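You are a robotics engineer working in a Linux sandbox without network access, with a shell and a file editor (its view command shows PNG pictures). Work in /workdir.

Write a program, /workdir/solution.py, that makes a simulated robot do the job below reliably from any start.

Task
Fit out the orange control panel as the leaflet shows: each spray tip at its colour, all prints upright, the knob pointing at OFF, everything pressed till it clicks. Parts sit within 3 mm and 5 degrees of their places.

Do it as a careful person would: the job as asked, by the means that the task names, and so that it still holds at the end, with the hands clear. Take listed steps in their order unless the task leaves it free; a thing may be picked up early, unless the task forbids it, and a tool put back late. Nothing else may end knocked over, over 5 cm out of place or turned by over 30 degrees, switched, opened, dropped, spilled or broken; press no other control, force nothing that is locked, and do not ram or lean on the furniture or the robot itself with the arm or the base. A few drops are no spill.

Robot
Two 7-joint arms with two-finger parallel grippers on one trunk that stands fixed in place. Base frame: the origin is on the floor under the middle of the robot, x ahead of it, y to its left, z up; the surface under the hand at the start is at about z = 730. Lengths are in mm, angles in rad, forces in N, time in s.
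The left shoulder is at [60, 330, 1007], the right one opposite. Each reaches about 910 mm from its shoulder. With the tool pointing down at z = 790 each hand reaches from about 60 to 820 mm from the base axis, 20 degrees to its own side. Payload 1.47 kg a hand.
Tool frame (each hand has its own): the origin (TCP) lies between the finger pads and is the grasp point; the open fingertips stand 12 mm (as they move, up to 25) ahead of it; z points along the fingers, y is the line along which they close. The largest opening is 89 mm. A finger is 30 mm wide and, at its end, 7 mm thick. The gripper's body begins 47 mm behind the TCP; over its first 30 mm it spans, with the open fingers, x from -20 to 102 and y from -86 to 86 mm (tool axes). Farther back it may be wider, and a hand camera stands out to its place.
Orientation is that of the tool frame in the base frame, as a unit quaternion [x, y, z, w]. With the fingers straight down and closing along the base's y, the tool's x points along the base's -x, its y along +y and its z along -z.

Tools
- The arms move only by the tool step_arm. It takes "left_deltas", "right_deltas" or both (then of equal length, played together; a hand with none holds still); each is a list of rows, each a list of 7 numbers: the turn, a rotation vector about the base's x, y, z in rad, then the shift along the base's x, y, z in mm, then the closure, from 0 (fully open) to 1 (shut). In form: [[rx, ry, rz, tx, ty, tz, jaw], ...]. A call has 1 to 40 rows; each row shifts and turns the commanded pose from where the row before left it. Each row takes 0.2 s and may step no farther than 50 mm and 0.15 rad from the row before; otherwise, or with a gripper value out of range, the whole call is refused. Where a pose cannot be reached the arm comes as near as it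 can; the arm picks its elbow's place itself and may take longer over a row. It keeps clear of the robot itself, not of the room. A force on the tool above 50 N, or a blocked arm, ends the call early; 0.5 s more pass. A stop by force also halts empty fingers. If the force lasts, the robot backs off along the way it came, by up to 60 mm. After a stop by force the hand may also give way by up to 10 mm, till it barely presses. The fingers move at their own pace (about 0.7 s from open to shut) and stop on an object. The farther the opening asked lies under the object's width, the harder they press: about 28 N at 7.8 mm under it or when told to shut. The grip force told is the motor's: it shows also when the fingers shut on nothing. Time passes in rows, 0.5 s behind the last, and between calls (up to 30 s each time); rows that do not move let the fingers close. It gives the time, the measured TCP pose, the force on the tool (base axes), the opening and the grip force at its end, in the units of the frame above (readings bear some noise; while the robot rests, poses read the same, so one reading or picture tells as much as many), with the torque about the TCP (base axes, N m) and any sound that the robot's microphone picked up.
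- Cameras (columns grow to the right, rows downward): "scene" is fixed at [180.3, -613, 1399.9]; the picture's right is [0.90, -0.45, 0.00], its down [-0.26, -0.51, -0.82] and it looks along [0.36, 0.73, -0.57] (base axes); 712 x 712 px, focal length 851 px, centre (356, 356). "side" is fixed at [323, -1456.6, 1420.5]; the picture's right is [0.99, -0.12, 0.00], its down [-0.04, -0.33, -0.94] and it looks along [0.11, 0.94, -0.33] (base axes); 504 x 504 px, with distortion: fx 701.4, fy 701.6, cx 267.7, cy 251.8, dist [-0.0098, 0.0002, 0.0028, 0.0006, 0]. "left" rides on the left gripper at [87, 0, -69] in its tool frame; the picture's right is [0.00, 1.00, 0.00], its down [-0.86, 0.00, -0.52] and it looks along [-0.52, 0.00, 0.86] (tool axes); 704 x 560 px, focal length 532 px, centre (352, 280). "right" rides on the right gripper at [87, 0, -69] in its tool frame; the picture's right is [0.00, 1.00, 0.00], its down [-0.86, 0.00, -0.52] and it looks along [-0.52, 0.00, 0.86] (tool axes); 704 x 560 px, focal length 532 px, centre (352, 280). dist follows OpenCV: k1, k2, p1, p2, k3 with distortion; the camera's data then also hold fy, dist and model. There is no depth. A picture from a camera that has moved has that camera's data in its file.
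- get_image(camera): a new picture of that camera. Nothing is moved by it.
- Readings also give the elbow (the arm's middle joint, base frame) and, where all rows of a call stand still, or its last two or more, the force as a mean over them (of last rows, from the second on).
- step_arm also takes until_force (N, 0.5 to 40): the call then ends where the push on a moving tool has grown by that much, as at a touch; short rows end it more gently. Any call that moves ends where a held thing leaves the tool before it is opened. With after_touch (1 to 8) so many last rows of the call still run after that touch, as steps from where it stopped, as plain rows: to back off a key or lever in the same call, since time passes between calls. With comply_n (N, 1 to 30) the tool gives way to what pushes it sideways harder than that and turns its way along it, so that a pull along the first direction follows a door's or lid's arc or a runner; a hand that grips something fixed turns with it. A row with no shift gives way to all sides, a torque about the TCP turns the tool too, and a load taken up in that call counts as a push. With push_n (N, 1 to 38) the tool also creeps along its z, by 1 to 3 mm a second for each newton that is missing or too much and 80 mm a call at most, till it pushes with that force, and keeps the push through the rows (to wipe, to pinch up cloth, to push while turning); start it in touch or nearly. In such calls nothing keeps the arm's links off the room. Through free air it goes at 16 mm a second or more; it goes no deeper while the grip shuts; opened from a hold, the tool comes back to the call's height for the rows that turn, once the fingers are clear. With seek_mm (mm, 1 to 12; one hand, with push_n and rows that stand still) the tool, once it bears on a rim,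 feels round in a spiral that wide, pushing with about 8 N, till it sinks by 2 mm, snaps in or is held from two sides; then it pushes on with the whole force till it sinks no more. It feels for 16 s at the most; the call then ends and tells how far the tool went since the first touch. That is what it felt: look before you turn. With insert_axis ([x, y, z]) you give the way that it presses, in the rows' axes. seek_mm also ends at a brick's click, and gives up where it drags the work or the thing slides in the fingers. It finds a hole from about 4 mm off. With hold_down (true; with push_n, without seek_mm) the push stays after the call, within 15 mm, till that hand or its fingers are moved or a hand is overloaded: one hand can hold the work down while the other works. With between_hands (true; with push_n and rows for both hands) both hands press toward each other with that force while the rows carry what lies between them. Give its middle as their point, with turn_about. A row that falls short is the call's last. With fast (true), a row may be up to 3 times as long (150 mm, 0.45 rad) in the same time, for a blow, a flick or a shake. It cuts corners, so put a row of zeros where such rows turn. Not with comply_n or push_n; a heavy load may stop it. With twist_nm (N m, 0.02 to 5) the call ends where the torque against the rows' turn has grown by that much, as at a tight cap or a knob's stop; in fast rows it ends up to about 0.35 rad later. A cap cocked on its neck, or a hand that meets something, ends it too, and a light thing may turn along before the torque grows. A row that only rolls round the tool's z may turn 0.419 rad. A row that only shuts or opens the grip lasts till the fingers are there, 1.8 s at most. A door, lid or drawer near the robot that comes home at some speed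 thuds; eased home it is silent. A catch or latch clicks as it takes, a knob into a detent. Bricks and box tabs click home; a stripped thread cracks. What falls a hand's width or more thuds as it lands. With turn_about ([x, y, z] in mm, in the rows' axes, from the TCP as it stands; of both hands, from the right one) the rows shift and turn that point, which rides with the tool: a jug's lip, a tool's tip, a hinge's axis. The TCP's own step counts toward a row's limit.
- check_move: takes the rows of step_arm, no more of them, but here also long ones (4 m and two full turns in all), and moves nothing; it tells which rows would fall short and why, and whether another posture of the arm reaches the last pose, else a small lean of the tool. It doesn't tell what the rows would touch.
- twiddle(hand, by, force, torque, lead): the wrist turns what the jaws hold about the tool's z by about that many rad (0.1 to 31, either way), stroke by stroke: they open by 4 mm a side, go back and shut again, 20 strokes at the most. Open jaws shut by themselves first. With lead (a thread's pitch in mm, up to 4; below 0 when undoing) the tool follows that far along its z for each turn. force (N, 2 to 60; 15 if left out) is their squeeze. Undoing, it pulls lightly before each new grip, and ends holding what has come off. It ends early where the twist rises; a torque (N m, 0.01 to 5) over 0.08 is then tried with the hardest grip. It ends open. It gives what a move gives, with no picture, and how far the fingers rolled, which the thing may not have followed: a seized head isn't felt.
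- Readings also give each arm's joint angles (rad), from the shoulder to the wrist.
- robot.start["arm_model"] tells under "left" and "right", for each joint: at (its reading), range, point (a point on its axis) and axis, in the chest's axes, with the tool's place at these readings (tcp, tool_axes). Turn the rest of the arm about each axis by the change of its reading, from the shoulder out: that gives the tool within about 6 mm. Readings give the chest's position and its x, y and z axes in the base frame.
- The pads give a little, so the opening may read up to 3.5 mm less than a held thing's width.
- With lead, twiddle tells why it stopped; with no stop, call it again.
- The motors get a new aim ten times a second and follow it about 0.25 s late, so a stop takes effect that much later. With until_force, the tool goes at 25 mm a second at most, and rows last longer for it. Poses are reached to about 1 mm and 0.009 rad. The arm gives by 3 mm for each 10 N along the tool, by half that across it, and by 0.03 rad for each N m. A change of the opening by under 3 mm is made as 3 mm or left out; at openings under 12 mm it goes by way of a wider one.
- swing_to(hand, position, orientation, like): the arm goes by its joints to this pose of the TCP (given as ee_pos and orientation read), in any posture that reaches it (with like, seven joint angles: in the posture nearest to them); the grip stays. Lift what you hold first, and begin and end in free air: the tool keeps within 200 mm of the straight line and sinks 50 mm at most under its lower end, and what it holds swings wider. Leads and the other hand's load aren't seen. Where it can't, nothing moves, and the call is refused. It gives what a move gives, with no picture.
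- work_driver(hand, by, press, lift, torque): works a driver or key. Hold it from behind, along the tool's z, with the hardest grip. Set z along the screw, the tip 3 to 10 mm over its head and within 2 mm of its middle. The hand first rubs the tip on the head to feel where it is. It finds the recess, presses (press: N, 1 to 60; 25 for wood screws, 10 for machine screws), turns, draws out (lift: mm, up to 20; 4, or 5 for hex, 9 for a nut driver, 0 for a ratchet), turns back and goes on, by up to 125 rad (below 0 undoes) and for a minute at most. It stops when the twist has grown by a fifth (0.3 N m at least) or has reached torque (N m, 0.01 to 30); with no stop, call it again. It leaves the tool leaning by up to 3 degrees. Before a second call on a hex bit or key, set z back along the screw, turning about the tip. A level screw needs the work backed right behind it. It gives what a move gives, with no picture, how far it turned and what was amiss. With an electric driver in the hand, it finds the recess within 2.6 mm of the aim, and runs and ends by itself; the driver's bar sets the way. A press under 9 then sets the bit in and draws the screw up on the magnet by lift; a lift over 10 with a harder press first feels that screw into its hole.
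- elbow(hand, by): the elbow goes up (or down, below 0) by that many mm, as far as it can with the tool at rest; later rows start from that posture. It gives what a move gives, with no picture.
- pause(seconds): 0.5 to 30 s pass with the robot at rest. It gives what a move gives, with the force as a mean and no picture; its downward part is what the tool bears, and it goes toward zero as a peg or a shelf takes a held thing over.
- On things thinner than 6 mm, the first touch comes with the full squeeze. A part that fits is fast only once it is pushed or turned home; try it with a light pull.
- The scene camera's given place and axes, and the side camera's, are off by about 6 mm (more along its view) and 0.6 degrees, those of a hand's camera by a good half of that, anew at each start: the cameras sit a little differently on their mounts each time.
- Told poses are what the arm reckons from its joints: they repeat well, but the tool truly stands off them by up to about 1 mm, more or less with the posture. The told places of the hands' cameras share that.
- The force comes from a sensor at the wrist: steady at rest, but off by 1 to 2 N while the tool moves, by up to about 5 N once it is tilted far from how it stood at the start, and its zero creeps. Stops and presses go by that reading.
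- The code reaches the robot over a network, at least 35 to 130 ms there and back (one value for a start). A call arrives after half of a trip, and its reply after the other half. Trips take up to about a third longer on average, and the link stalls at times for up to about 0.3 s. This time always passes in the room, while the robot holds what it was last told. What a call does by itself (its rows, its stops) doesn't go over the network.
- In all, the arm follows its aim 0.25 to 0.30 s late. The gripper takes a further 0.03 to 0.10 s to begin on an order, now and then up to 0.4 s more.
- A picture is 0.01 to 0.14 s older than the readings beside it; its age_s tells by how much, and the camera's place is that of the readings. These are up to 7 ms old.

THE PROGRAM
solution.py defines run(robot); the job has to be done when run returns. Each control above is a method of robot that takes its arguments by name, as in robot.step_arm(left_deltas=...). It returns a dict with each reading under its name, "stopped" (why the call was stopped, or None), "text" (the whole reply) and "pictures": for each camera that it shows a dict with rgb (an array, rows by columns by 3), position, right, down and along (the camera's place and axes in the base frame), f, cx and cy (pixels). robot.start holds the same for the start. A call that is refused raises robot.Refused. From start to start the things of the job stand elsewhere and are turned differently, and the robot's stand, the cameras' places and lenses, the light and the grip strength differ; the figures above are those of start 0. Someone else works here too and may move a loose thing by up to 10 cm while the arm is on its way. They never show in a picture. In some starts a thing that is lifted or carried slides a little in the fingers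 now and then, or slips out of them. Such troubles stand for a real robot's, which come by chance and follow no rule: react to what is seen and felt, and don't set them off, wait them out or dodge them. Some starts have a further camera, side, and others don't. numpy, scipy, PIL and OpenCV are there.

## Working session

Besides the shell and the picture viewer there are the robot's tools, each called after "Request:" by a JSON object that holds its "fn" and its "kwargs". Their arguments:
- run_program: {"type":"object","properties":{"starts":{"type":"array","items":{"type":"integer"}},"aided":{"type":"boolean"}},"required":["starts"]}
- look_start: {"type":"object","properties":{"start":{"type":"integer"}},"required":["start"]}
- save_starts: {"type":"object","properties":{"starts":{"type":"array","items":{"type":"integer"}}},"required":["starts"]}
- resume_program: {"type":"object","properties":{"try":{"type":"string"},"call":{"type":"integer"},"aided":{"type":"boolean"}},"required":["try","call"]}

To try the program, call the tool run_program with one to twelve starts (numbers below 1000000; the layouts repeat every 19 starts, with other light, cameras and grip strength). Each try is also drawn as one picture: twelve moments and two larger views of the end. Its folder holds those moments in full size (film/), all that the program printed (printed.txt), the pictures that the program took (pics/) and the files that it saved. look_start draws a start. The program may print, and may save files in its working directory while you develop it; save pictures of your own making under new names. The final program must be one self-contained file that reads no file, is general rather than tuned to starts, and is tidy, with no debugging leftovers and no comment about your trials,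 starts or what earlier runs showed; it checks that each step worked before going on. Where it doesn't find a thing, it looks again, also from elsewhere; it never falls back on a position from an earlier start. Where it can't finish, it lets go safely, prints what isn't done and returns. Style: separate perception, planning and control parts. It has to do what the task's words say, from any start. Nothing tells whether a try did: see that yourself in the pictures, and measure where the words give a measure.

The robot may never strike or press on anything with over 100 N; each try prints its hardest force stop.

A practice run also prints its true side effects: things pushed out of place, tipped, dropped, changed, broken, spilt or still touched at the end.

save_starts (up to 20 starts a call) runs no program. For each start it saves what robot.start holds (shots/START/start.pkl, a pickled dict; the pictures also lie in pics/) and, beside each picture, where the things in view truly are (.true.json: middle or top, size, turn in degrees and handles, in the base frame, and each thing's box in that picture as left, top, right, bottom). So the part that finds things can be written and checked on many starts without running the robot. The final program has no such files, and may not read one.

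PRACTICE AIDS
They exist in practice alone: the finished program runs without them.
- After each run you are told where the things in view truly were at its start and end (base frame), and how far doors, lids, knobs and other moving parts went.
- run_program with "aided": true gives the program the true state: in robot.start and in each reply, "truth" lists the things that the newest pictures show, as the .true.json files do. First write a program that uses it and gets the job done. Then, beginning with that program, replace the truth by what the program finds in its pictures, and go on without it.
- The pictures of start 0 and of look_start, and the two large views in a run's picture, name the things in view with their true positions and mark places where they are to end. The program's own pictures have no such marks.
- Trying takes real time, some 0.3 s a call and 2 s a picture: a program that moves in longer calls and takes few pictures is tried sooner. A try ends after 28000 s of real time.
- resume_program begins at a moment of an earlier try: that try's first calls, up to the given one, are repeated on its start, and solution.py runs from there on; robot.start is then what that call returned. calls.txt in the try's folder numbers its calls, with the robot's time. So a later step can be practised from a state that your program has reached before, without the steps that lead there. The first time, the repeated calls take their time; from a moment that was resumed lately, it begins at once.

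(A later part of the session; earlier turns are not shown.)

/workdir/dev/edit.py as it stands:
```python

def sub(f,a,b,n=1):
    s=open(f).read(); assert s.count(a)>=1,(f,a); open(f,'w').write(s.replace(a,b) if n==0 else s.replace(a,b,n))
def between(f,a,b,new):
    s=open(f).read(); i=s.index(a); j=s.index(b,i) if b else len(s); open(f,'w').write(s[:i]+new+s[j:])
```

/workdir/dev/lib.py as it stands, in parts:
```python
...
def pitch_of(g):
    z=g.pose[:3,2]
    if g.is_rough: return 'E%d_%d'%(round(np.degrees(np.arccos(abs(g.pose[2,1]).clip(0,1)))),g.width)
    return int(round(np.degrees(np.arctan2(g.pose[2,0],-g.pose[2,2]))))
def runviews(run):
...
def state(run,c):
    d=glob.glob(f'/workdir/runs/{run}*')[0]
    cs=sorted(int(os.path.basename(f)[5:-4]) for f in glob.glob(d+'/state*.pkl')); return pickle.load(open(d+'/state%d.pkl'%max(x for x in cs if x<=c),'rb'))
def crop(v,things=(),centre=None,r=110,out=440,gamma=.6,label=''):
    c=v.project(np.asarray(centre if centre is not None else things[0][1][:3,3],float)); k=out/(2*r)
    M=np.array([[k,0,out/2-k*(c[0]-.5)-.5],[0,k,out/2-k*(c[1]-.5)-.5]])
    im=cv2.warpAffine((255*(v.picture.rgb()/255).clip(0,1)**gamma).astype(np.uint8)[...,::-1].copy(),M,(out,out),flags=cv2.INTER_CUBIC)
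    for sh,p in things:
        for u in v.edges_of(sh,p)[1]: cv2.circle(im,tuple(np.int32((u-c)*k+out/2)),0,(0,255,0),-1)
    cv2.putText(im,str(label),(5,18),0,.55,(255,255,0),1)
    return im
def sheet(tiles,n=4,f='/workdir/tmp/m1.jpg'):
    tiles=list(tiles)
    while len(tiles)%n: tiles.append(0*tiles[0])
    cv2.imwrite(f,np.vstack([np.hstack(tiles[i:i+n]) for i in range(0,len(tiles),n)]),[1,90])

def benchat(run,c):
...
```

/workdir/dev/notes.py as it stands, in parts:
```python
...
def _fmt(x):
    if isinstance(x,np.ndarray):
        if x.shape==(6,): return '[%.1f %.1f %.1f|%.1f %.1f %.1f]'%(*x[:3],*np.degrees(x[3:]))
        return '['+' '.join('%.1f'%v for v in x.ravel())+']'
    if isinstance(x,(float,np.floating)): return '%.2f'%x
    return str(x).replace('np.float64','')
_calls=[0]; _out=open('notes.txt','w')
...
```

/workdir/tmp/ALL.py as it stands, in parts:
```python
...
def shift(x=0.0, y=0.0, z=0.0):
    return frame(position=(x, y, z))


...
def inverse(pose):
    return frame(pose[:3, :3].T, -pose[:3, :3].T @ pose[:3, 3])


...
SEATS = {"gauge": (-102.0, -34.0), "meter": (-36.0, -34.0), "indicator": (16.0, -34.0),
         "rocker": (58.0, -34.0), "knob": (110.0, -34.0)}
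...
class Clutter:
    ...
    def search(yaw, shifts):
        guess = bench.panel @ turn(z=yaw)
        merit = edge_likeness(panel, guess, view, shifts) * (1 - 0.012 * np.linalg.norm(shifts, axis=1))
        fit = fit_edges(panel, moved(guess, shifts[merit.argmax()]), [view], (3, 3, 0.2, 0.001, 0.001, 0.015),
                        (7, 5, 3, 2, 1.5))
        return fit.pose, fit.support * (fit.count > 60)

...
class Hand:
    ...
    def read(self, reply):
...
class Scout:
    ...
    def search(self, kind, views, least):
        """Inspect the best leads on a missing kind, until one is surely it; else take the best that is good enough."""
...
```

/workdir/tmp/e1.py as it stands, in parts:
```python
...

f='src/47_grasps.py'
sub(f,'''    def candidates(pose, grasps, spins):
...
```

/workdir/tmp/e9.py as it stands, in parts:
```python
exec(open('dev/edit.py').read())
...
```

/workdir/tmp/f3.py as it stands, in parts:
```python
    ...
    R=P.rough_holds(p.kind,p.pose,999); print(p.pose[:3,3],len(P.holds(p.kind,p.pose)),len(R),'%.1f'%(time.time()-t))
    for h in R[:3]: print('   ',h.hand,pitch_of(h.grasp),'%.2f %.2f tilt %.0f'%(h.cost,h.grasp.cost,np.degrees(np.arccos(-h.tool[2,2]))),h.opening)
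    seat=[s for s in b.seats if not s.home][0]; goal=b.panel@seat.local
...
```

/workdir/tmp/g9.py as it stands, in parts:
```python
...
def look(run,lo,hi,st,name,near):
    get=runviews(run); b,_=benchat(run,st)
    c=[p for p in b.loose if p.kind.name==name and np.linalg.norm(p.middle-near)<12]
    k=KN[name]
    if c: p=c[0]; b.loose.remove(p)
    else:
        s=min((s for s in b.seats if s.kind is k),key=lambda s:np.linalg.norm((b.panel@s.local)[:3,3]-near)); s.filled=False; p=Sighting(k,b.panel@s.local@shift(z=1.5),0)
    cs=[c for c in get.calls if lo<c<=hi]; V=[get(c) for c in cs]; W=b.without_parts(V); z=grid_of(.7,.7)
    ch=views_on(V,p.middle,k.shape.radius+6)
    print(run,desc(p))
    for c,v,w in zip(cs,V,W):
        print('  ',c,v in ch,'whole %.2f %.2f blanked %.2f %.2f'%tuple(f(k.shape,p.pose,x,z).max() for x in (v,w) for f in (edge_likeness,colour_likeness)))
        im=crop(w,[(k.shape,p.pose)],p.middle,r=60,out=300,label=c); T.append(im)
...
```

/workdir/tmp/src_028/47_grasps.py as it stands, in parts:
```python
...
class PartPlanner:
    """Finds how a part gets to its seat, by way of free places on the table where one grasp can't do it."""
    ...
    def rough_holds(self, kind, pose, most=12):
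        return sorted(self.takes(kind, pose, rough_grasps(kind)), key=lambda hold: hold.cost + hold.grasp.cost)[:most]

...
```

```bash
cd /workdir && python3 - <<'EOF'
import glob,re
for d in sorted(glob.glob('runs/02[4-9]*')):
    try: L=open(d+'/notes.txt').read().split('\n')
    except: continue
    for i,l in enumerate(L):
        m=re.search(r"== (.*?) \[(.*?)\] (up\d+) \[\('(\w+)', '(E\d+_\d+)'",l)
        if m:
            out=[]
            for k in L[i+1:i+8]:
                if ' == ' in k: break
                if re.search(' grip | met |SETBACK',k): out.append(k.split(' ',1)[1][:62])
            if out: print(d[5:],l.split()[0],m[1],m[2],m[4],m[5],out[0],'FAIL' if 'SETBACK' in out[-1] else '')
EOF
cat > tmp/v1.py <<'EOF'
exec(open('/workdir/dev/lib.py').read())
T=[]
g=runviews('029_start41'); cs=[c for c in g.calls if 930<c<960]
for c in cs[-4:]:
    v=g(c); T.append(crop(v,[],(665,-14,775),r=120,out=400,label=c))
for run,cs,p in (('029_start34',(977,1074),(655,-119,741)),('028_start30',(984,),(582,-53,741)),('029_start37',(952,),(590,-118,741))):
    g=runviews(run)
    for c in cs: T.append(crop(g(c),[],p,r=150,out=400,label=run+' %d'%c))
sheet(T)
EOF
python3 tmp/v1.py
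```

```text
026_start5 2168 green tip 772.7 -112.9 740.7 right E0_33 grip 32.80 33.00 25.90 [0.2 0.1 -0.4] [-0.0 -0.6 0.1|0.2 -0.1  FAIL
027_start3 466 grommet 703.6 205.2 738.5 left E90_26 grip 19.60 26.00 10.80 [-0.6 -0.6 0.4] [0.5 -0.0 -0.4|0.2 0.3  FAIL
027_start5 1780 white tip 754.7 42.6 776.1 left E0_33 grip 33.90 33.00 27.00 [0.2 0.6 2.1] [-0.3 0.2 0.9|0.3 -0.3 -0 
027_start5 2211 green tip 772.4 -112.9 740.7 right E0_33 grip 32.80 33.00 26.80 [-0.0 0.1 -0.3] [0.4 0.8 -0.1|-0.2 0.0  FAIL
028_start20 862 black tip 521.3 1.1 741.2 left E0_33 grip 33.20 33.00 27.20 [0.4 0.3 0.1] [0.2 -0.1 -0.6|-0.0 -0.4  
028_start30 977 black tip 581.5 -53.3 741.1 left E0_33 grip 22.80 33.00 1.50 [2.2 -0.6 5.3] [1.2 -0.0 1.7|-0.2 -0.3 - FAIL
028_start30 1102 black tip 583.3 -56.1 740.9 right E0_16 grip 15.60 16.00 27.50 [0.6 0.1 -0.2] [0.5 -0.1 0.2|-0.1 0.3 0 
029_start19 814 white tip 526.4 -120.1 741.7 left E0_33 met [-0.5 -1.0 0.4|-0.3 0.0 -0.3] [0.3 -0.9 1.0] FAIL
029_start19 928 green tip 727.0 -154.3 740.9 right E0_33 grip 33.10 33.00 24.50 [0.0 -0.3 0.4] [0.6 -0.5 0.2|-0.0 0.2 - 
029_start19 1016 white tip 527.2 -121.5 741.0 left E90_12 grip 11.60 12.00 27.40 [-0.6 -0.3 -0.2] [0.1 0.0 0.1|0.1 -0.3  
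029_start33 963 red tip 692.4 -121.0 741.8 right E0_33 grip 33.20 33.00 26.70 [-0.5 -0.2 0.5] [-0.2 -0.1 0.2|-0.0 -0. 
029_start34 885 black tip 593.7 -52.1 740.9 left E0_33 grip 32.80 33.00 26.00 [-0.1 0.5 3.3] [0.1 -0.2 1.0|-0.0 -0.2  
029_start34 970 red tip 653.6 -121.1 741.8 right E0_16 grip 5.60 16.00 0.90 [0.8 0.6 2.5] [1.4 0.4 2.6|-0.0 -0.3 0.3] FAIL
029_start34 1067 red tip 656.2 -117.3 741.2 right E0_16 grip 4.40 16.00 0.40 [0.9 0.8 1.3] [1.1 1.0 2.4|0.2 -0.1 0.0] FAIL
029_start34 1164 red tip 654.0 -118.2 741.2 right E30_37 grip 35.50 37.00 27.90 [0.4 0.5 0.0] [-0.2 -0.1 -0.5|-0.0 0.1  
029_start36 937 red tip 629.3 -76.4 740.9 right E0_33 grip 33.20 33.00 24.60 [0.4 -0.7 -0.4] [0.2 0.4 0.0|-0.1 -0.4  FAIL
029_start37 944 black tip 590.4 -117.9 741.0 right E0_33 met [-1.1 -0.1 0.4|0.2 0.3 0.0] [2.7 -0.1 0.5] FAIL
029_start37 1050 black tip 592.2 -117.3 740.9 right E0_33 grip 32.90 33.00 26.80 [1.6 -0.0 3.4] [0.5 0.7 1.3|0.2 0.2 0.0 
029_start38 758 white tip 526.5 -120.8 740.9 right E0_33 grip 33.10 33.00 26.70 [-3.8 -2.3 8.6] [-1.3 1.3 2.2|-0.4 0.4  
029_start38 840 green tip 726.3 -154.9 740.8 right E0_33 grip 32.90 33.00 26.40 [0.2 -0.8 0.1] [-0.4 -0.6 -0.2|0.0 -0.2 
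029_start39 1004 black tip 521.8 2.0 741.6 left E0_33 grip 32.70 33.00 27.20 [0.8 -1.1 -0.7] [0.1 -0.1 0.4|-0.1 0.1  FAIL
029_start40 976 red tip 742.1 -131.5 741.5 right E0_33 grip 32.60 33.00 26.80 [-1.4 -0.6 1.2] [-0.3 0.2 -0.1|-0.1 -0. 
029_start42 968 green tip 767.7 180.3 740.9 left E90_12 grip 11.50 12.00 27.70 [0.4 0.9 -0.6] [-0.3 0.3 -0.3|0.3 -0.1  
029_start43 852 green tip 772.9 -112.5 740.8 right E0_33 grip 32.80 33.00 25.60 [0.0 -0.0 0.8] [-0.2 -0.4 -0.4|-0.1 -0. 
```

View /workdir/tmp/m1.jpg

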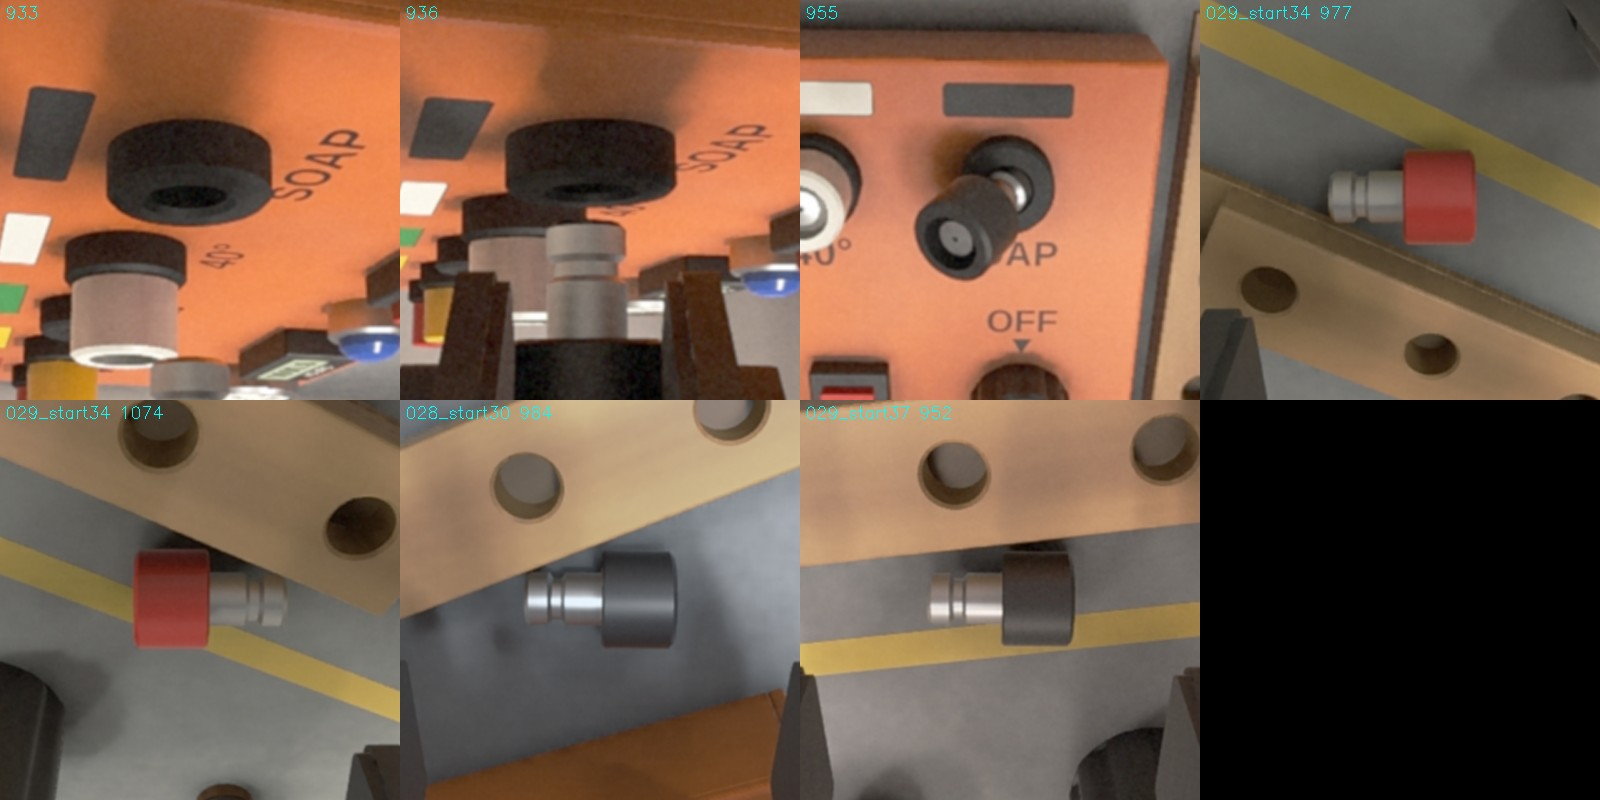

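```bash
cd /workdir && for s in 36 39 42; do grep -B5 "SETBACK" runs/029_start$s/notes.txt | grep -v "seen\|STOPPED" | cut -c1-130; grep "inspect" runs/029_start$s/notes.txt | cut -c1-120; done; sed -n '948,953p' runs/029_start36/calls.txt | cut -c1-150; sed -n '1017,1022p' runs/029_start39/calls.txt | cut -c1-150; sed -n 1,200p src/40_kinematics.py | grep -n "def gripper_points" -B12 -A25
```

```text
521 grip 22.00 22 24.90 [-0.2 0.6 0.7] [-0.5 0.2 0.1|-0.1 0.1 -0.4]
524 HEARD thud
524 SETBACK Setback('the indicator slipped out of the fingers') 
--
950 grip 33.20 33.00 24.60 [0.4 -0.7 -0.4] [0.2 0.4 0.0|-0.1 -0.4 0.4]
953 HEARD thud
953 SETBACK Setback('the red tip slipped out of the fingers') 
606 inspect indicator 0.63 [480.5 260.9 741.2] 5 0.64 [480.6 260.7 741.2] up75
1034 inspect red tip 0.62 [420.3 42.2 741.2] 5 0.59 [420.0 43.2 741.0] up90
272 == grommet [456.6 457.4 737.1] up0 [('left', 24, (1.6))]
285 grip 19.50 26 11.10 [0.4 -0.8 -0.5] [0.2 -0.5 -0.2|0.2 0.2 -0.1]
288 SETBACK Setback('the grommet slipped out of the fingers') 
--
1019 grip 32.70 33.00 27.20 [0.8 -1.1 -0.7] [0.1 -0.1 0.4|-0.1 0.1 -0.2]
1022 HEARD thud
1022 SETBACK Setback('the black tip slipped out of the fingers') 
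84 inspect black tip 0.39 [520.8 1.5 741.5] 5 0.42 [521.3 2.0 741.6] up89
101 inspect black tip 0.22 [549.5 -146.2 740.4] 5 0.20 [549.7 -144.8 747.9] up167
117 inspect black tip 0.20 [610.9 -145.1 740.3] 5 0.14 [620.3 -145.3 740.9] up90
358 inspect grommet 0.66 [456.7 458.1 738.0] 2 0.63 [456.3 458.3 737.6] up0
1104 inspect black tip 0.41 [345.7 54.5 741.3] 5 0.45 [345.5 54.6 741.5] up90
326 == meter [535.2 115.4 747.0] up1 [('left', 0, (1.2))]
339 grip 45.80 45.80 27.70 [-0.1 0.5 0.6] [-0.0 -0.1 0.3|0.1 0.1 0.3]
342 SETBACK Setback('the meter slipped out of the fingers') 
424 inspect meter 0.68 [518.9 99.1 742.3] 5 0.64 [518.7 99.4 742.4] up80
436 inspect green tip 0.56 [768.4 181.6 741.3] 3 0.50 [768.7 180.3 741.0] up90
948 1627.5 s step_arm
949 1628.8 s step_arm
950 1629.8 s step_arm
951 1631.2 s step_arm
952 1632.7 s step_arm
953 1637.5 s swing_to
1017 1700.0 s step_arm
1018 1701.1 s step_arm
1019 1702.5 s step_arm
1020 1704.0 s step_arm
1021 1707.9 s swing_to
1022 1709.6 s step_arm
4-
5-
6-def box_points(xs, ys, zs, spacing):
7-    """Points on the surface of a box."""
8-    axes = [np.linspace(a, b, max(2, int(np.ceil(abs(b - a) / spacing)) + 1)) for a, b in (xs, ys, zs)]
9-    grid = np.stack(np.meshgrid(*axes, indexing="ij"), -1)
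10-    skin = np.ones(grid.shape[:3], bool)
11-    skin[1:-1, 1:-1, 1:-1] = False
12-    return grid[skin]
13-
14-
15-@cache
16:def gripper_points(opening):
17-    """Outline of a hand in its tool frame: (points on the fingers, points on the rest)."""
18-    half, tip = opening / 2, fingertip_reach(opening)
19-    finger = np.vstack([box_points((-15, 15), (half, half + 7), (tip - 36, tip), 5),
20-                        box_points((-10, 10), (half + 13, half + 13.5), (tip - 36, tip - 13), 6)])
21-    linkage = np.vstack([box_points((-15, 15), (half, half + 20), (tip - 48, tip - 35), 11),
22-                         box_points((-10, 10), (half + 20, half + 32), (tip - 62, tip - 48), 12),
23-                         box_points((-10, 10), (half + 32, half + 44), (tip - 85, tip - 62), 12)])
24-    mirror = np.array([1, -1, 1])
25-    rest = np.vstack([linkage, linkage * mirror,
26-                      box_points((-28, 28), (-54, 54), (-95, -45), 18),
27-                      box_points((-38, 38), (-54, 54), (-180, -95), 28),
28-                      box_points((-60, -30), (-24, 24), (-118, -76), 15),
29-                      carry(CAMERA_MOUNT, box_points((-16, 16), (-15, 15), (-29, 1), 15)),
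30-                      np.linspace((38, 0, -125), (80, 0, -95), 4)])
31-    return np.vstack([finger, finger * mirror]), rest
32-
33-
34-class Kinematics:
35-    """One arm's joints, from the model that the robot reports."""
36-
37-    LIMIT_MARGIN = np.array([0.3, 0.2, 0.3, 0.33, 0.4, 0.2, 0.42])
38-    SWIVELS = (0.0, 0.35, -0.35, 0.75, -0.75)
39-
40-    def __init__(self, model, chest):
41-        self.zero = np.array(model["at"], float)
```

```bash
cd /workdir && for d in runs/028_start{20,21,22,23,30,31,32} runs/029*; do echo -n "$(grep -c 'HEARD.*snap' $d/notes.txt)/$(grep -c '    36 ' $d/notes.txt)/$(grep -c '    30 ' $d/notes.txt) "; done; echo; cat runs/02[89]*/notes.txt | grep HEARD | cut -d' ' -f2- | sort | uniq -c; cat runs/02[89]*/notes.txt | grep " seen " | awk '{print $3}' | sort -n | head -20 | tr '\n' ' '; echo;  cat runs/02[89]*/notes.txt | grep " panel " | grep -v SETB | awk '{print $3}' | sort -n | head -20 | tr '\n' ' '; echo;  cat runs/02[89]*/notes.txt | grep " in hand " | awk '{print $4}' | sort -n | head -20 | tr '\n' ' '; echo; cat runs/02[89]*/notes.txt | grep " seated " | awk '{print $3}' | sort -n | head -20 | tr '\n' ' '; echo; cat runs/02[89]*/notes.txt | grep " rack " | awk '{print $3}' | sort -n | head -20 | tr '\n' ' '
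```

```text
15/0/0 15/0/0 15/0/0 15/0/0 15/0/0 15/0/0 15/0/0 14/1/1 15/0/0 15/0/0 15/0/0 15/0/0 15/0/0 15/0/0 15/0/0 15/0/0 15/0/0 15/0/0 15/0/1 
    284 HEARD snap
      5 HEARD thud
0.02 0.29 0.31 0.34 0.37 0.37 0.38 0.39 0.40 0.41 0.42 0.42 0.42 0.42 0.42 0.42 0.43 0.43 0.44 0.44 
0.47 0.48 0.48 0.48 0.49 0.49 0.49 0.50 0.50 0.51 0.51 0.51 0.52 0.52 0.53 0.53 0.53 0.53 0.53 0.53 
0.43 0.43 0.45 0.45 0.45 0.46 0.47 0.48 0.48 0.48 0.50 0.50 0.51 0.51 0.51 0.51 0.52 0.52 0.52 0.52 
0.51 0.52 0.53 0.53 0.53 0.53 0.54 0.54 0.54 0.54 0.54 0.54 0.55 0.55 0.56 0.56 0.56 0.56 0.56 0.56 
0.38 0.40 0.40 0.42 0.42 0.43 0.43 0.44 0.44 0.44 0.44 0.45 0.45 0.45 0.46 0.46 0.47 0.47 0.48 0.48 
```

```bash
cd /workdir && grep -B22 "    36 " runs/029_start19/notes.txt | grep -v "in hand\|seen" | cut -c1-130; grep -B7 -A1 "    30 " runs/029_start43/notes.txt | cut -c1-130; cat runs/02[89]*/notes.txt | grep -A1 "HEARD snap" | grep -v "HEARD\|^--\|STOPPED" | awk '{print $2}' | sort | uniq -c
```

```text
450    21 [1.1 -0.5 -1.0|0.1 -0.7 -0.3] [-6.7 0.6 21.5]
451 == rocker [493.2 299.2 747.2] up1 [('left', 12, (1.4))]
467 grip 32.00 31.70 27.00 [-0.5 -1.0 1.2] [0.1 -0.1 0.1|0.2 0.2 -0.1]
472 panel 0.66 [0.2 -0.4 0.0|0.1 0.0 -0.3]
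475 panel 0.61 [0.4 -0.1 -0.1|0.0 -0.0 -0.0]
478 panel 0.68 [-0.2 0.1 0.1|-0.0 -0.0 0.0]
487 hover [-0.0 0.1 17.2|0.2 -0.1 0.1]
488 touch [0.1 0.2 13.7|0.3 -0.0 0.1] [-0.5 -0.6 -0.4] True
489 push [0.4 0.2 5.0|0.2 -0.1 0.1] [-0.5 -0.8 -0.3]
496 panel 0.62 [0.3 0.5 -0.4|-0.1 0.0 -0.0]
496 seated 0.57 [-0.0 -0.3 2.1|-1.1 -0.4 -0.9]
503 top [0.7 0.2 1.6|0.2 -0.2 0.1] [-0.8 -0.7 0.5]
504    7 [2.2 -0.4 1.2|-0.1 -0.1 0.1] [-1.9 -0.2 6.3]
505    17 [-0.9 1.2 -8.1|-0.1 -0.2 -0.1] [-1.5 0.5 8.1]
506    21 [-0.9 1.2 -8.1|-0.3 -0.2 -0.1] [-4.0 1.4 19.1]
507    25 [-0.8 1.2 -8.2|-0.3 -0.2 -0.1] [-5.0 2.3 25.8]
508    30 [-0.8 1.2 -8.2|-0.2 -0.3 -0.1] [-5.7 3.0 30.6]
509    36 [-0.8 1.2 -8.2|-0.4 -0.3 -0.2] [-7.3 3.4 37.3]
843 panel 0.73 [0.5 -0.1 0.1|-0.1 0.0 0.2]
846 top [0.4 -0.1 6.2|-0.4 0.1 -0.2] [0.4 0.3 0.5]
847    7 [1.5 0.0 5.9|-0.4 -0.4 -0.3] [0.2 0.9 4.3]
848    17 [1.5 0.2 5.4|-0.5 -0.7 -0.3] [-0.2 1.5 12.1]
849    21 [1.8 0.7 5.2|-0.5 -1.1 -0.3] [-0.2 1.7 17.8]
850    25 [1.5 0.8 4.4|-0.7 -1.4 -0.2] [-0.3 1.7 22.6]
851 HEARD snap
851    30 [-0.5 1.4 -0.8|-0.2 -0.9 -0.0] [-3.7 3.0 27.2]
852 == green tip [772.9 -112.5 740.8] up90 [('right', 'E0_33', (1.8)), ('left', -35, (2.2))]
    113 17
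    136 21
     21 25
      1 30
      1 7
```

```bash
cd /workdir && cat > tmp/v2.py <<'EOF'
exec(open('/workdir/dev/lib.py').read())
import re
for d in sorted(glob.glob('/workdir/runs/02[89]*')):
    L=open(d+'/notes.txt').read().split('\n'); idx=[i for i,l in enumerate(L) if '== rocker' in l]
    if not idx: continue
    run=os.path.basename(d); g=runviews(run)
    sub=L[idx[-1]:]; j=[i for i,l in enumerate(sub) if ' seated ' in l][0]; c=int(sub[j].split()[0]); v=g(c); S=state(run,c)
    loc=inverse(S['panel'])@v.tool
    print(run[4:],'open %.0f'%v.opening,'y',loc[:3,1].round(1),'z',loc[:3,2].round(2),[re.sub(r'\|.*?\]',']',l.split(' ',1)[1].strip()) for l in sub[j+1:j+5] if 'HEARD' not in l and '==' not in l])
g=runviews('029_start19'); S=state('029_start19',520); p=S['panel']@shift(*SEATS['rocker'])
cs=[c for c in g.calls if c>=496][:1]+[c for c in g.calls if 560<c<640][-4:-1]
sheet([crop(g(c),[],p[:3,3],r=90,out=400,label=c) for c in cs])
EOF
python3 tmp/v2.py | cut -c1-230
```

```text
start20 open 27 y [0. 1. 0.] z [-0.  0. -1.] ['top [0.1 0.4 1.4] [0.1 0.3 0.1]', '7 [0.5 0.2 1.0] [-2.2 1.3 5.6]', '17 [1.6 -0.3 -0.1] [-2.5 2.0 14.9]']
start21 open 19 y [-1. -0. -0.] z [ 0.   -0.01 -1.  ] ['top [0.7 -0.5 1.2] [-0.3 0.0 0.5]', '7 [1.4 -0.7 0.7] [-2.4 0.8 5.5]', '17 [1.1 -0.3 -0.3] [-3.4 0.8 13.2]']
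start22 open 27 y [-0.  1.  0.] z [ 0.  0. -1.] ['top [0.4 -0.3 1.9] [-0.8 -0.4 0.1]', '7 [1.2 -0.6 1.5] [-2.5 0.9 5.5]', '17 [1.5 -0.6 0.3] [-3.5 1.7 14.8]']
start23 open 27 y [-0.  1.  0.] z [ 0.  0. -1.] ['top [0.2 0.7 2.5] [0.3 0.3 0.8]', '7 [0.9 0.5 1.7] [-1.6 0.9 5.6]', '17 [2.4 0.3 1.3] [-2.0 1.5 14.3]']
start30 open 19 y [ 1. -0.  0.] z [ 0.  0. -1.] ['top [0.4 -0.4 1.4] [-0.4 0.3 0.8]', '7 [0.7 -0.6 1.0] [-2.5 0.7 5.9]', '17 [1.3 -0.9 0.2] [-3.8 1.4 14.4]']
start31 open 26 y [ 0. -1.  0.] z [-0. -0. -1.] ['top [0.3 -0.5 1.6] [0.5 1.0 -0.2]', '7 [1.3 -1.1 1.0] [-1.4 1.6 5.9]', '17 [1.1 -0.9 -0.0] [-3.1 2.0 14.1]']
start32 open 27 y [-0.  1.  0.] z [-0.  0. -1.] ['top [0.2 -0.4 1.7] [0.1 -0.1 1.1]', '7 [0.4 -0.5 1.5] [-1.1 0.2 5.2]', '17 [1.4 -0.8 0.6] [-2.4 0.9 14.7]']
start19 open 27 y [-0. -1.  0.] z [-0.01 -0.   -1.  ] ['top [0.7 0.2 1.6] [-0.8 -0.7 0.5]', '7 [2.2 -0.4 1.2] [-1.9 -0.2 6.3]', '17 [-0.9 1.2 -8.1] [-1.5 0.5 8.1]', '21 [-0.9 1.2 -8.1] [-4.0 1.4 19.1]']
start33 open 19 y [ 1. -0. -0.] z [-0. -0. -1.] ['top [0.2 -0.0 1.7] [-0.5 0.4 0.1]', '7 [1.1 -0.7 0.9] [-2.3 1.2 5.2]', '17 [0.7 -0.7 -0.1] [-4.7 2.2 14.2]']
start34 open 19 y [ 1. -0. -0.] z [-0. -0. -1.] ['top [0.0 -0.1 1.5] [-1.4 0.3 0.7]', '7 [0.1 -0.2 1.1] [-3.1 0.7 5.4]', '17 [0.2 -0.5 0.1] [-4.4 1.7 13.8]']
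start35 open 19 y [ 1. -0. -0.] z [-0.01  0.   -1.  ] ['top [0.2 0.2 1.3] [0.0 -0.2 1.1]', '7 [0.6 -0.1 0.9] [-1.9 0.3 5.6]', '17 [0.7 -0.4 -0.1] [-3.0 0.8 13.6]']
start36 open 26 y [-0.  1. -0.] z [-0. -0. -1.] ['top [0.2 0.1 1.6] [-0.6 0.5 1.1]', '7 [0.5 -0.1 1.2] [-2.4 1.3 5.6]', '17 [0.8 0.1 0.8] [-3.9 2.0 14.0]']
start37 open 26 y [-0. -1. -0.] z [-0.  0. -1.] ['top [-0.4 -0.2 1.9] [-0.1 0.7 0.5]', '7 [0.4 -0.6 1.5] [-2.1 1.6 5.4]', '17 [-0.0 -0.2 0.2] [-3.5 2.6 14.0]']
start38 open 27 y [-0. -1.  0.] z [ 0. -0. -1.] ['top [-0.7 0.1 1.7] [-0.1 -0.3 0.3]', '7 [0.2 -0.4 1.2] [-2.0 0.5 5.7]', '17 [1.0 -0.5 0.2] [-2.6 1.2 14.8]']
start39 open 27 y [0. 1. 0.] z [-0.  0. -1.] ['top [0.1 0.5 1.2] [0.8 -1.4 0.1]', '7 [1.1 -0.2 0.4] [-0.6 -0.6 6.8]', '17 [2.8 -0.6 0.5] [-1.8 -0.0 15.8]']
start40 open 26 y [0. 1. 0.] z [ 0.01  0.   -1.  ] ['top [0.1 0.0 2.0] [-0.2 0.1 1.1]', '7 [0.2 -0.1 1.8] [-1.2 0.5 4.2]', '17 [0.6 -0.1 1.5] [-2.8 0.9 12.5]']
start41 open 27 y [0. 1. 0.] z [-0.  0. -1.] ['top [0.4 0.1 2.8] [-0.2 0.7 -0.2]', '7 [1.0 -0.2 2.3] [-2.2 1.7 5.9]', '17 [2.3 -0.5 2.1] [-2.4 2.1 14.6]']
start42 open 26 y [-0.  1.  0.] z [ 0.  0. -1.] ['top [0.4 -0.3 1.7] [-0.1 1.0 0.1]', '7 [0.7 -0.5 1.3] [-2.2 2.1 5.7]', '17 [0.5 -0.3 0.2] [-4.1 2.8 14.2]']
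start43 open 26 y [ 0. -1. -0.] z [-0.  0. -1.] ['top [0.6 0.4 1.7] [0.5 0.3 0.2]', '7 [1.3 -0.1 1.2] [-0.9 0.9 5.0]', '17 [1.3 -0.1 -0.2] [-2.4 1.8 13.3]']
```

View /workdir/tmp/m1.jpg

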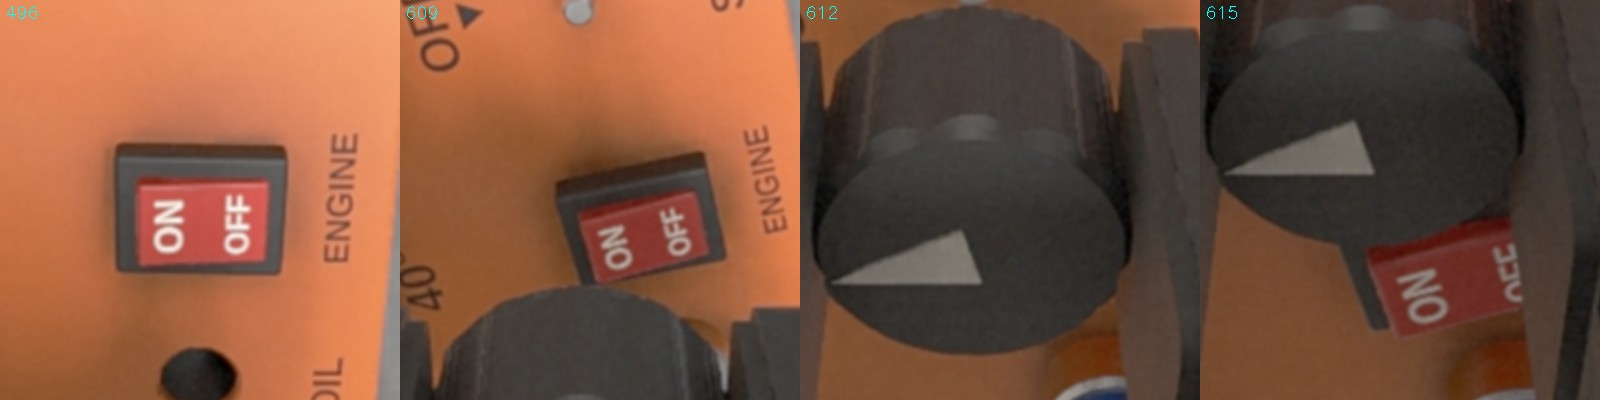

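```bash
cd /workdir && cat > tmp/e11.py <<'EOF'
exec(open('dev/edit.py').read())
f='src/47_grasps.py'
sub(f,'''    cost = 0.7 + skew + 0.4 * (1 - length / 8).clip(0) + (np.abs(middles[:, 0]).max() / 12) ** 2
''','''    bite = min(np.minimum(15 - np.abs(touch[:, 0]), -touch[:, 1]).max() for touch in touches)
    cost = 0.8 + skew + 0.4 * (1 - length / 8).clip(0) + 1.5 * (1 - bite / 8).clip(0)
    global LAST; LAST = (round(bite,1), round(length,1), round(skew,2), middles.round(1).tolist())
''')
EOF
python3 tmp/e11.py && cat > tmp/r1.py <<'EOF'
exec(open('/workdir/dev/lib.py').read())
rg=rough_grasp; INFO={}
def rough_grasp(a,b):
    g=rg(a,b)
    if g: INFO[g]=LAST
    return g
for run,c,name in (('029_start34',970,'red tip'),('029_start34',1067,'red tip'),('029_start40',976,'red tip'),('029_start36',937,'red tip'),('028_start30',977,'black tip'),('028_start30',1102,'black tip'),('029_start38',758,'white tip')):
    b,arms=benchat(run,c); print(run,c)
    for p in [p for p in b.loose if p.kind.name==name]:
        pl=PartPlanner(arms,b,p); seen=set()
        for h in pl.rough_holds(p.kind,p.pose,60):
            k=pitch_of(h.grasp)
            if k in seen: continue
            seen.add(k); print('   ',h.hand,k,'%.2f %.2f'%(h.cost,h.grasp.cost),str(INFO[h.grasp]).replace('np.float64',''),'tilt %.0f'%np.degrees(np.arccos(-h.tool[2,2].clip(-1,1))))
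            if len(seen)>2: break
EOF
python3 tmp/r1.py; sed -i '/global LAST/d' src/47_grasps.py
```

```text
029_start34 970
    left E0_33 0.13 0.97 ((8.0), (7.3), (0.14), [[-4.6, -11.3], [-7.8, -7.9]]) tilt 33
    right E30_37 0.00 1.14 ((8.6), (2.3), (0.05), [[6.7, -8.1], [4.7, -7.7]]) tilt 7
    right E60_27 0.26 1.22 ((7.8), (2.3), (0.11), [[-4.6, -8.3], [-7.4, -8.9]]) tilt 12
029_start34 1067
    right E30_37 0.13 1.35 ((6.9), (2.4), (0.05), [[-6.2, -9.7], [-8.2, -9.7]]) tilt 0
    left E0_33 0.45 1.54 ((5.2), (6.4), (0.14), [[-6.9, -9.6], [-10.2, -6.2]]) tilt 36
    right E0_16 0.00 2.01 ((2.7), (3.6), (0.0), [[5.9, -2.6], [5.9, -2.6]]) tilt 3
029_start40 976
    right E0_33 0.18 0.90 ((9.4), (11.8), (0.1), [[1.6, -6.9], [1.8, -10.1]]) tilt 24
    right E90_22 0.45 0.86 ((9.4), (6.8), (0.0), [[9.0, -10.2], [9.0, -10.2]]) tilt 0
029_start36 937
    left E0_33 0.00 0.90 ((9.4), (11.8), (0.1), [[-1.6, -6.9], [-1.8, -10.1]]) tilt 6
028_start30 977
    left E0_33 0.60 1.03 ((7.6), (11.4), (0.16), [[-9.1, -10.0], [-5.2, -13.5]]) tilt 12
028_start30 1102
    left E0_33 0.44 1.34 ((5.9), (10.0), (0.14), [[-10.2, -9.7], [-6.2, -12.2]]) tilt 15
    left E0_16 0.00 2.01 ((2.7), (3.6), (0.0), [[5.9, -2.6], [5.9, -2.6]]) tilt 3
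029_start38 758
    right E90_12 0.15 0.81 ((10.8), (7.9), (0.0), [[6.5, -10.2], [6.5, -10.2]]) tilt 1
    left E0_33 0.00 0.97 ((8.0), (7.3), (0.14), [[-4.6, -11.3], [-7.8, -7.9]]) tilt 3
    left E30_37 0.01 1.14 ((8.1), (2.3), (0.05), [[-7.3, -8.2], [-5.3, -7.8]]) tilt 12
```

```bash
cd /workdir && ls && wc -l src/*.py && cat build.sh && cat dev/notes.py && cat dev/check.py
```

```text
__pycache__
build.sh
dev
pics
runs
shots
solution.py
src
start0
tmp
    98 src/10_geometry.py
   304 src/20_things.py
   223 src/30_views.py
    25 src/32_calib.py
    34 src/33_mosaic.py
   205 src/34_search.py
    92 src/35_prints.py
   108 src/36_close.py
   183 src/38_bench.py
   109 src/40_kinematics.py
   161 src/45_room.py
   341 src/47_grasps.py
   199 src/60_control.py
   143 src/70_scout.py
   362 src/80_job.py
  2587 total
cd /workdir; cat src/*.py dev/notes.py "$@" > solution.py; python3 -m py_compile solution.py

import pickle as _pk
def _fmt(x):
    if isinstance(x,np.ndarray):
        if x.shape==(6,): return '[%.1f %.1f %.1f|%.1f %.1f %.1f]'%(*x[:3],*np.degrees(x[3:]))
        return '['+' '.join('%.1f'%v for v in x.ravel())+']'
    if isinstance(x,(float,np.floating)): return '%.2f'%x
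    return str(x).replace('np.float64','')
_calls=[0]; _out=open('notes.txt','w')
def note(*a): _out.write('%d '%_calls[0]+' '.join(map(_fmt,a))+'\n'); _out.flush()
def pitch_of(g):
    if g.is_rough: return 'E%d_%d'%(round(np.degrees(np.arccos(abs(g.pose[2,1]).clip(0,1)))),g.width)
    return int(round(np.degrees(np.arctan2(g.pose[2,0],-g.pose[2,2]))))
class _Counting:
    def __init__(s,r): s._r=r
    def __getattr__(s,n):
        f=getattr(s._r,n)
        if n in('start','Refused'): return f
        def g(**k):
            _calls[0]+=1; r=f(**k)
            if r.get('heard'): note('HEARD',r['heard'])
            if r.get('stopped') and 'as was asked' not in r['stopped']: note('STOPPED',r['stopped'][:200])
            return r
        return g
_run=run
def run(robot):
    import traceback
    try: _run(_Counting(robot))
    except Exception: note(traceback.format_exc()[-900:]); print('CRASH')

import os as _os
_KN={k.name:k for k in KINDS}
def _save(job):
    b=job.bench
    if not hasattr(b.clutter,'_f'):
        b.clutter._f=_os.path.abspath('clutter%d.npz'%_calls[0]); np.savez_compressed(b.clutter._f,h=b.clutter.gaps)
    _pk.dump(dict(clutter=_os.path.basename(b.clutter._f),first=_os.path.basename(getattr(b.first_clutter,'_f','')),wall=b.room.wall_y,leaf=b.room.leaflets,panel=b.panel,rack=b.rack,loose=[(p.kind.name,p.pose,p.score) for p in b.loose],
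      seats=[(s.kind.name,s.filled,s.home) for s in b.seats],cams={n:(h.camera.mount,h.camera.tint,h.closure) for n,h in job.hands.items()}),open('state%d.pkl'%_calls[0],'wb'))
_nm=Job.next_move
def _next(self,*a): _save(self); return _nm(self,*a)
Job.next_move=_next
def _resume(d,c,state=None,patch=None):
    work=Job.work
    def do(job):
        S=_pk.load(open(f'/workdir/runs/{d}/state{state or c}.pkl','rb')); b=job.bench; _calls[0]=c
        b.room.wall_y,b.room.leaflets,b.panel,b.rack=S['wall'],S['leaf'],S['panel'],S['rack']
        b.loose=[Sighting(_KN[n],p,s) for n,p,s in S['loose']]
        b.steps=leaflet_steps([n.split()[0] for n,_,_ in S['seats'][-5:]])
        for s,(n,f,h) in zip(b.seats,S['seats']): s.filled,s.home=f,h
        for n,h in job.hands.items(): h.camera.mount,h.camera.tint,h.closure=S['cams'][n]
        def cl(f):
            x=Clutter.__new__(Clutter); g=np.load(f'/workdir/runs/{d}/{f}'); x.gaps=g['h'] if 'h' in g else np.uint8(np.where(g['g']==255,255,g['g']*.75+.5)); return x
        b.clutter=cl(S.get('clutter','clutter.npz')); b.first_clutter=cl(S.get('first') or S.get('clutter','clutter.npz'))
        if patch: patch(job)
        work(job)
    Job.work=do
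_look=Hand.look
def _look2(self):
    v=_look(self); open('views.pkl','ab').write(_pk.dumps((_calls[0],self.name,v.tool,v.opening,self.camera.mount.copy(),self.camera.tint.copy(),self.load and (self.load.kind.name,self.load.pose,self.load.up)))); return v
Hand.look=_look2
import sys,re,glob,os
for d in sorted(glob.glob('/workdir/runs/%s*'%sys.argv[1])):
    if not os.path.exists(d+'/notes.txt'): continue
    L=open(d+'/notes.txt').read().split('\n')
    print(os.path.basename(d),len(L),'moves',sum(' == ' in l for l in L),'seeks',sum(' seek ' in l for l in L),[l[:110] for l in L if re.search('PEAK|SETBACK|shove|refused [012]|Traceback|passed its limit|thud|blocked| met ',l)])
```

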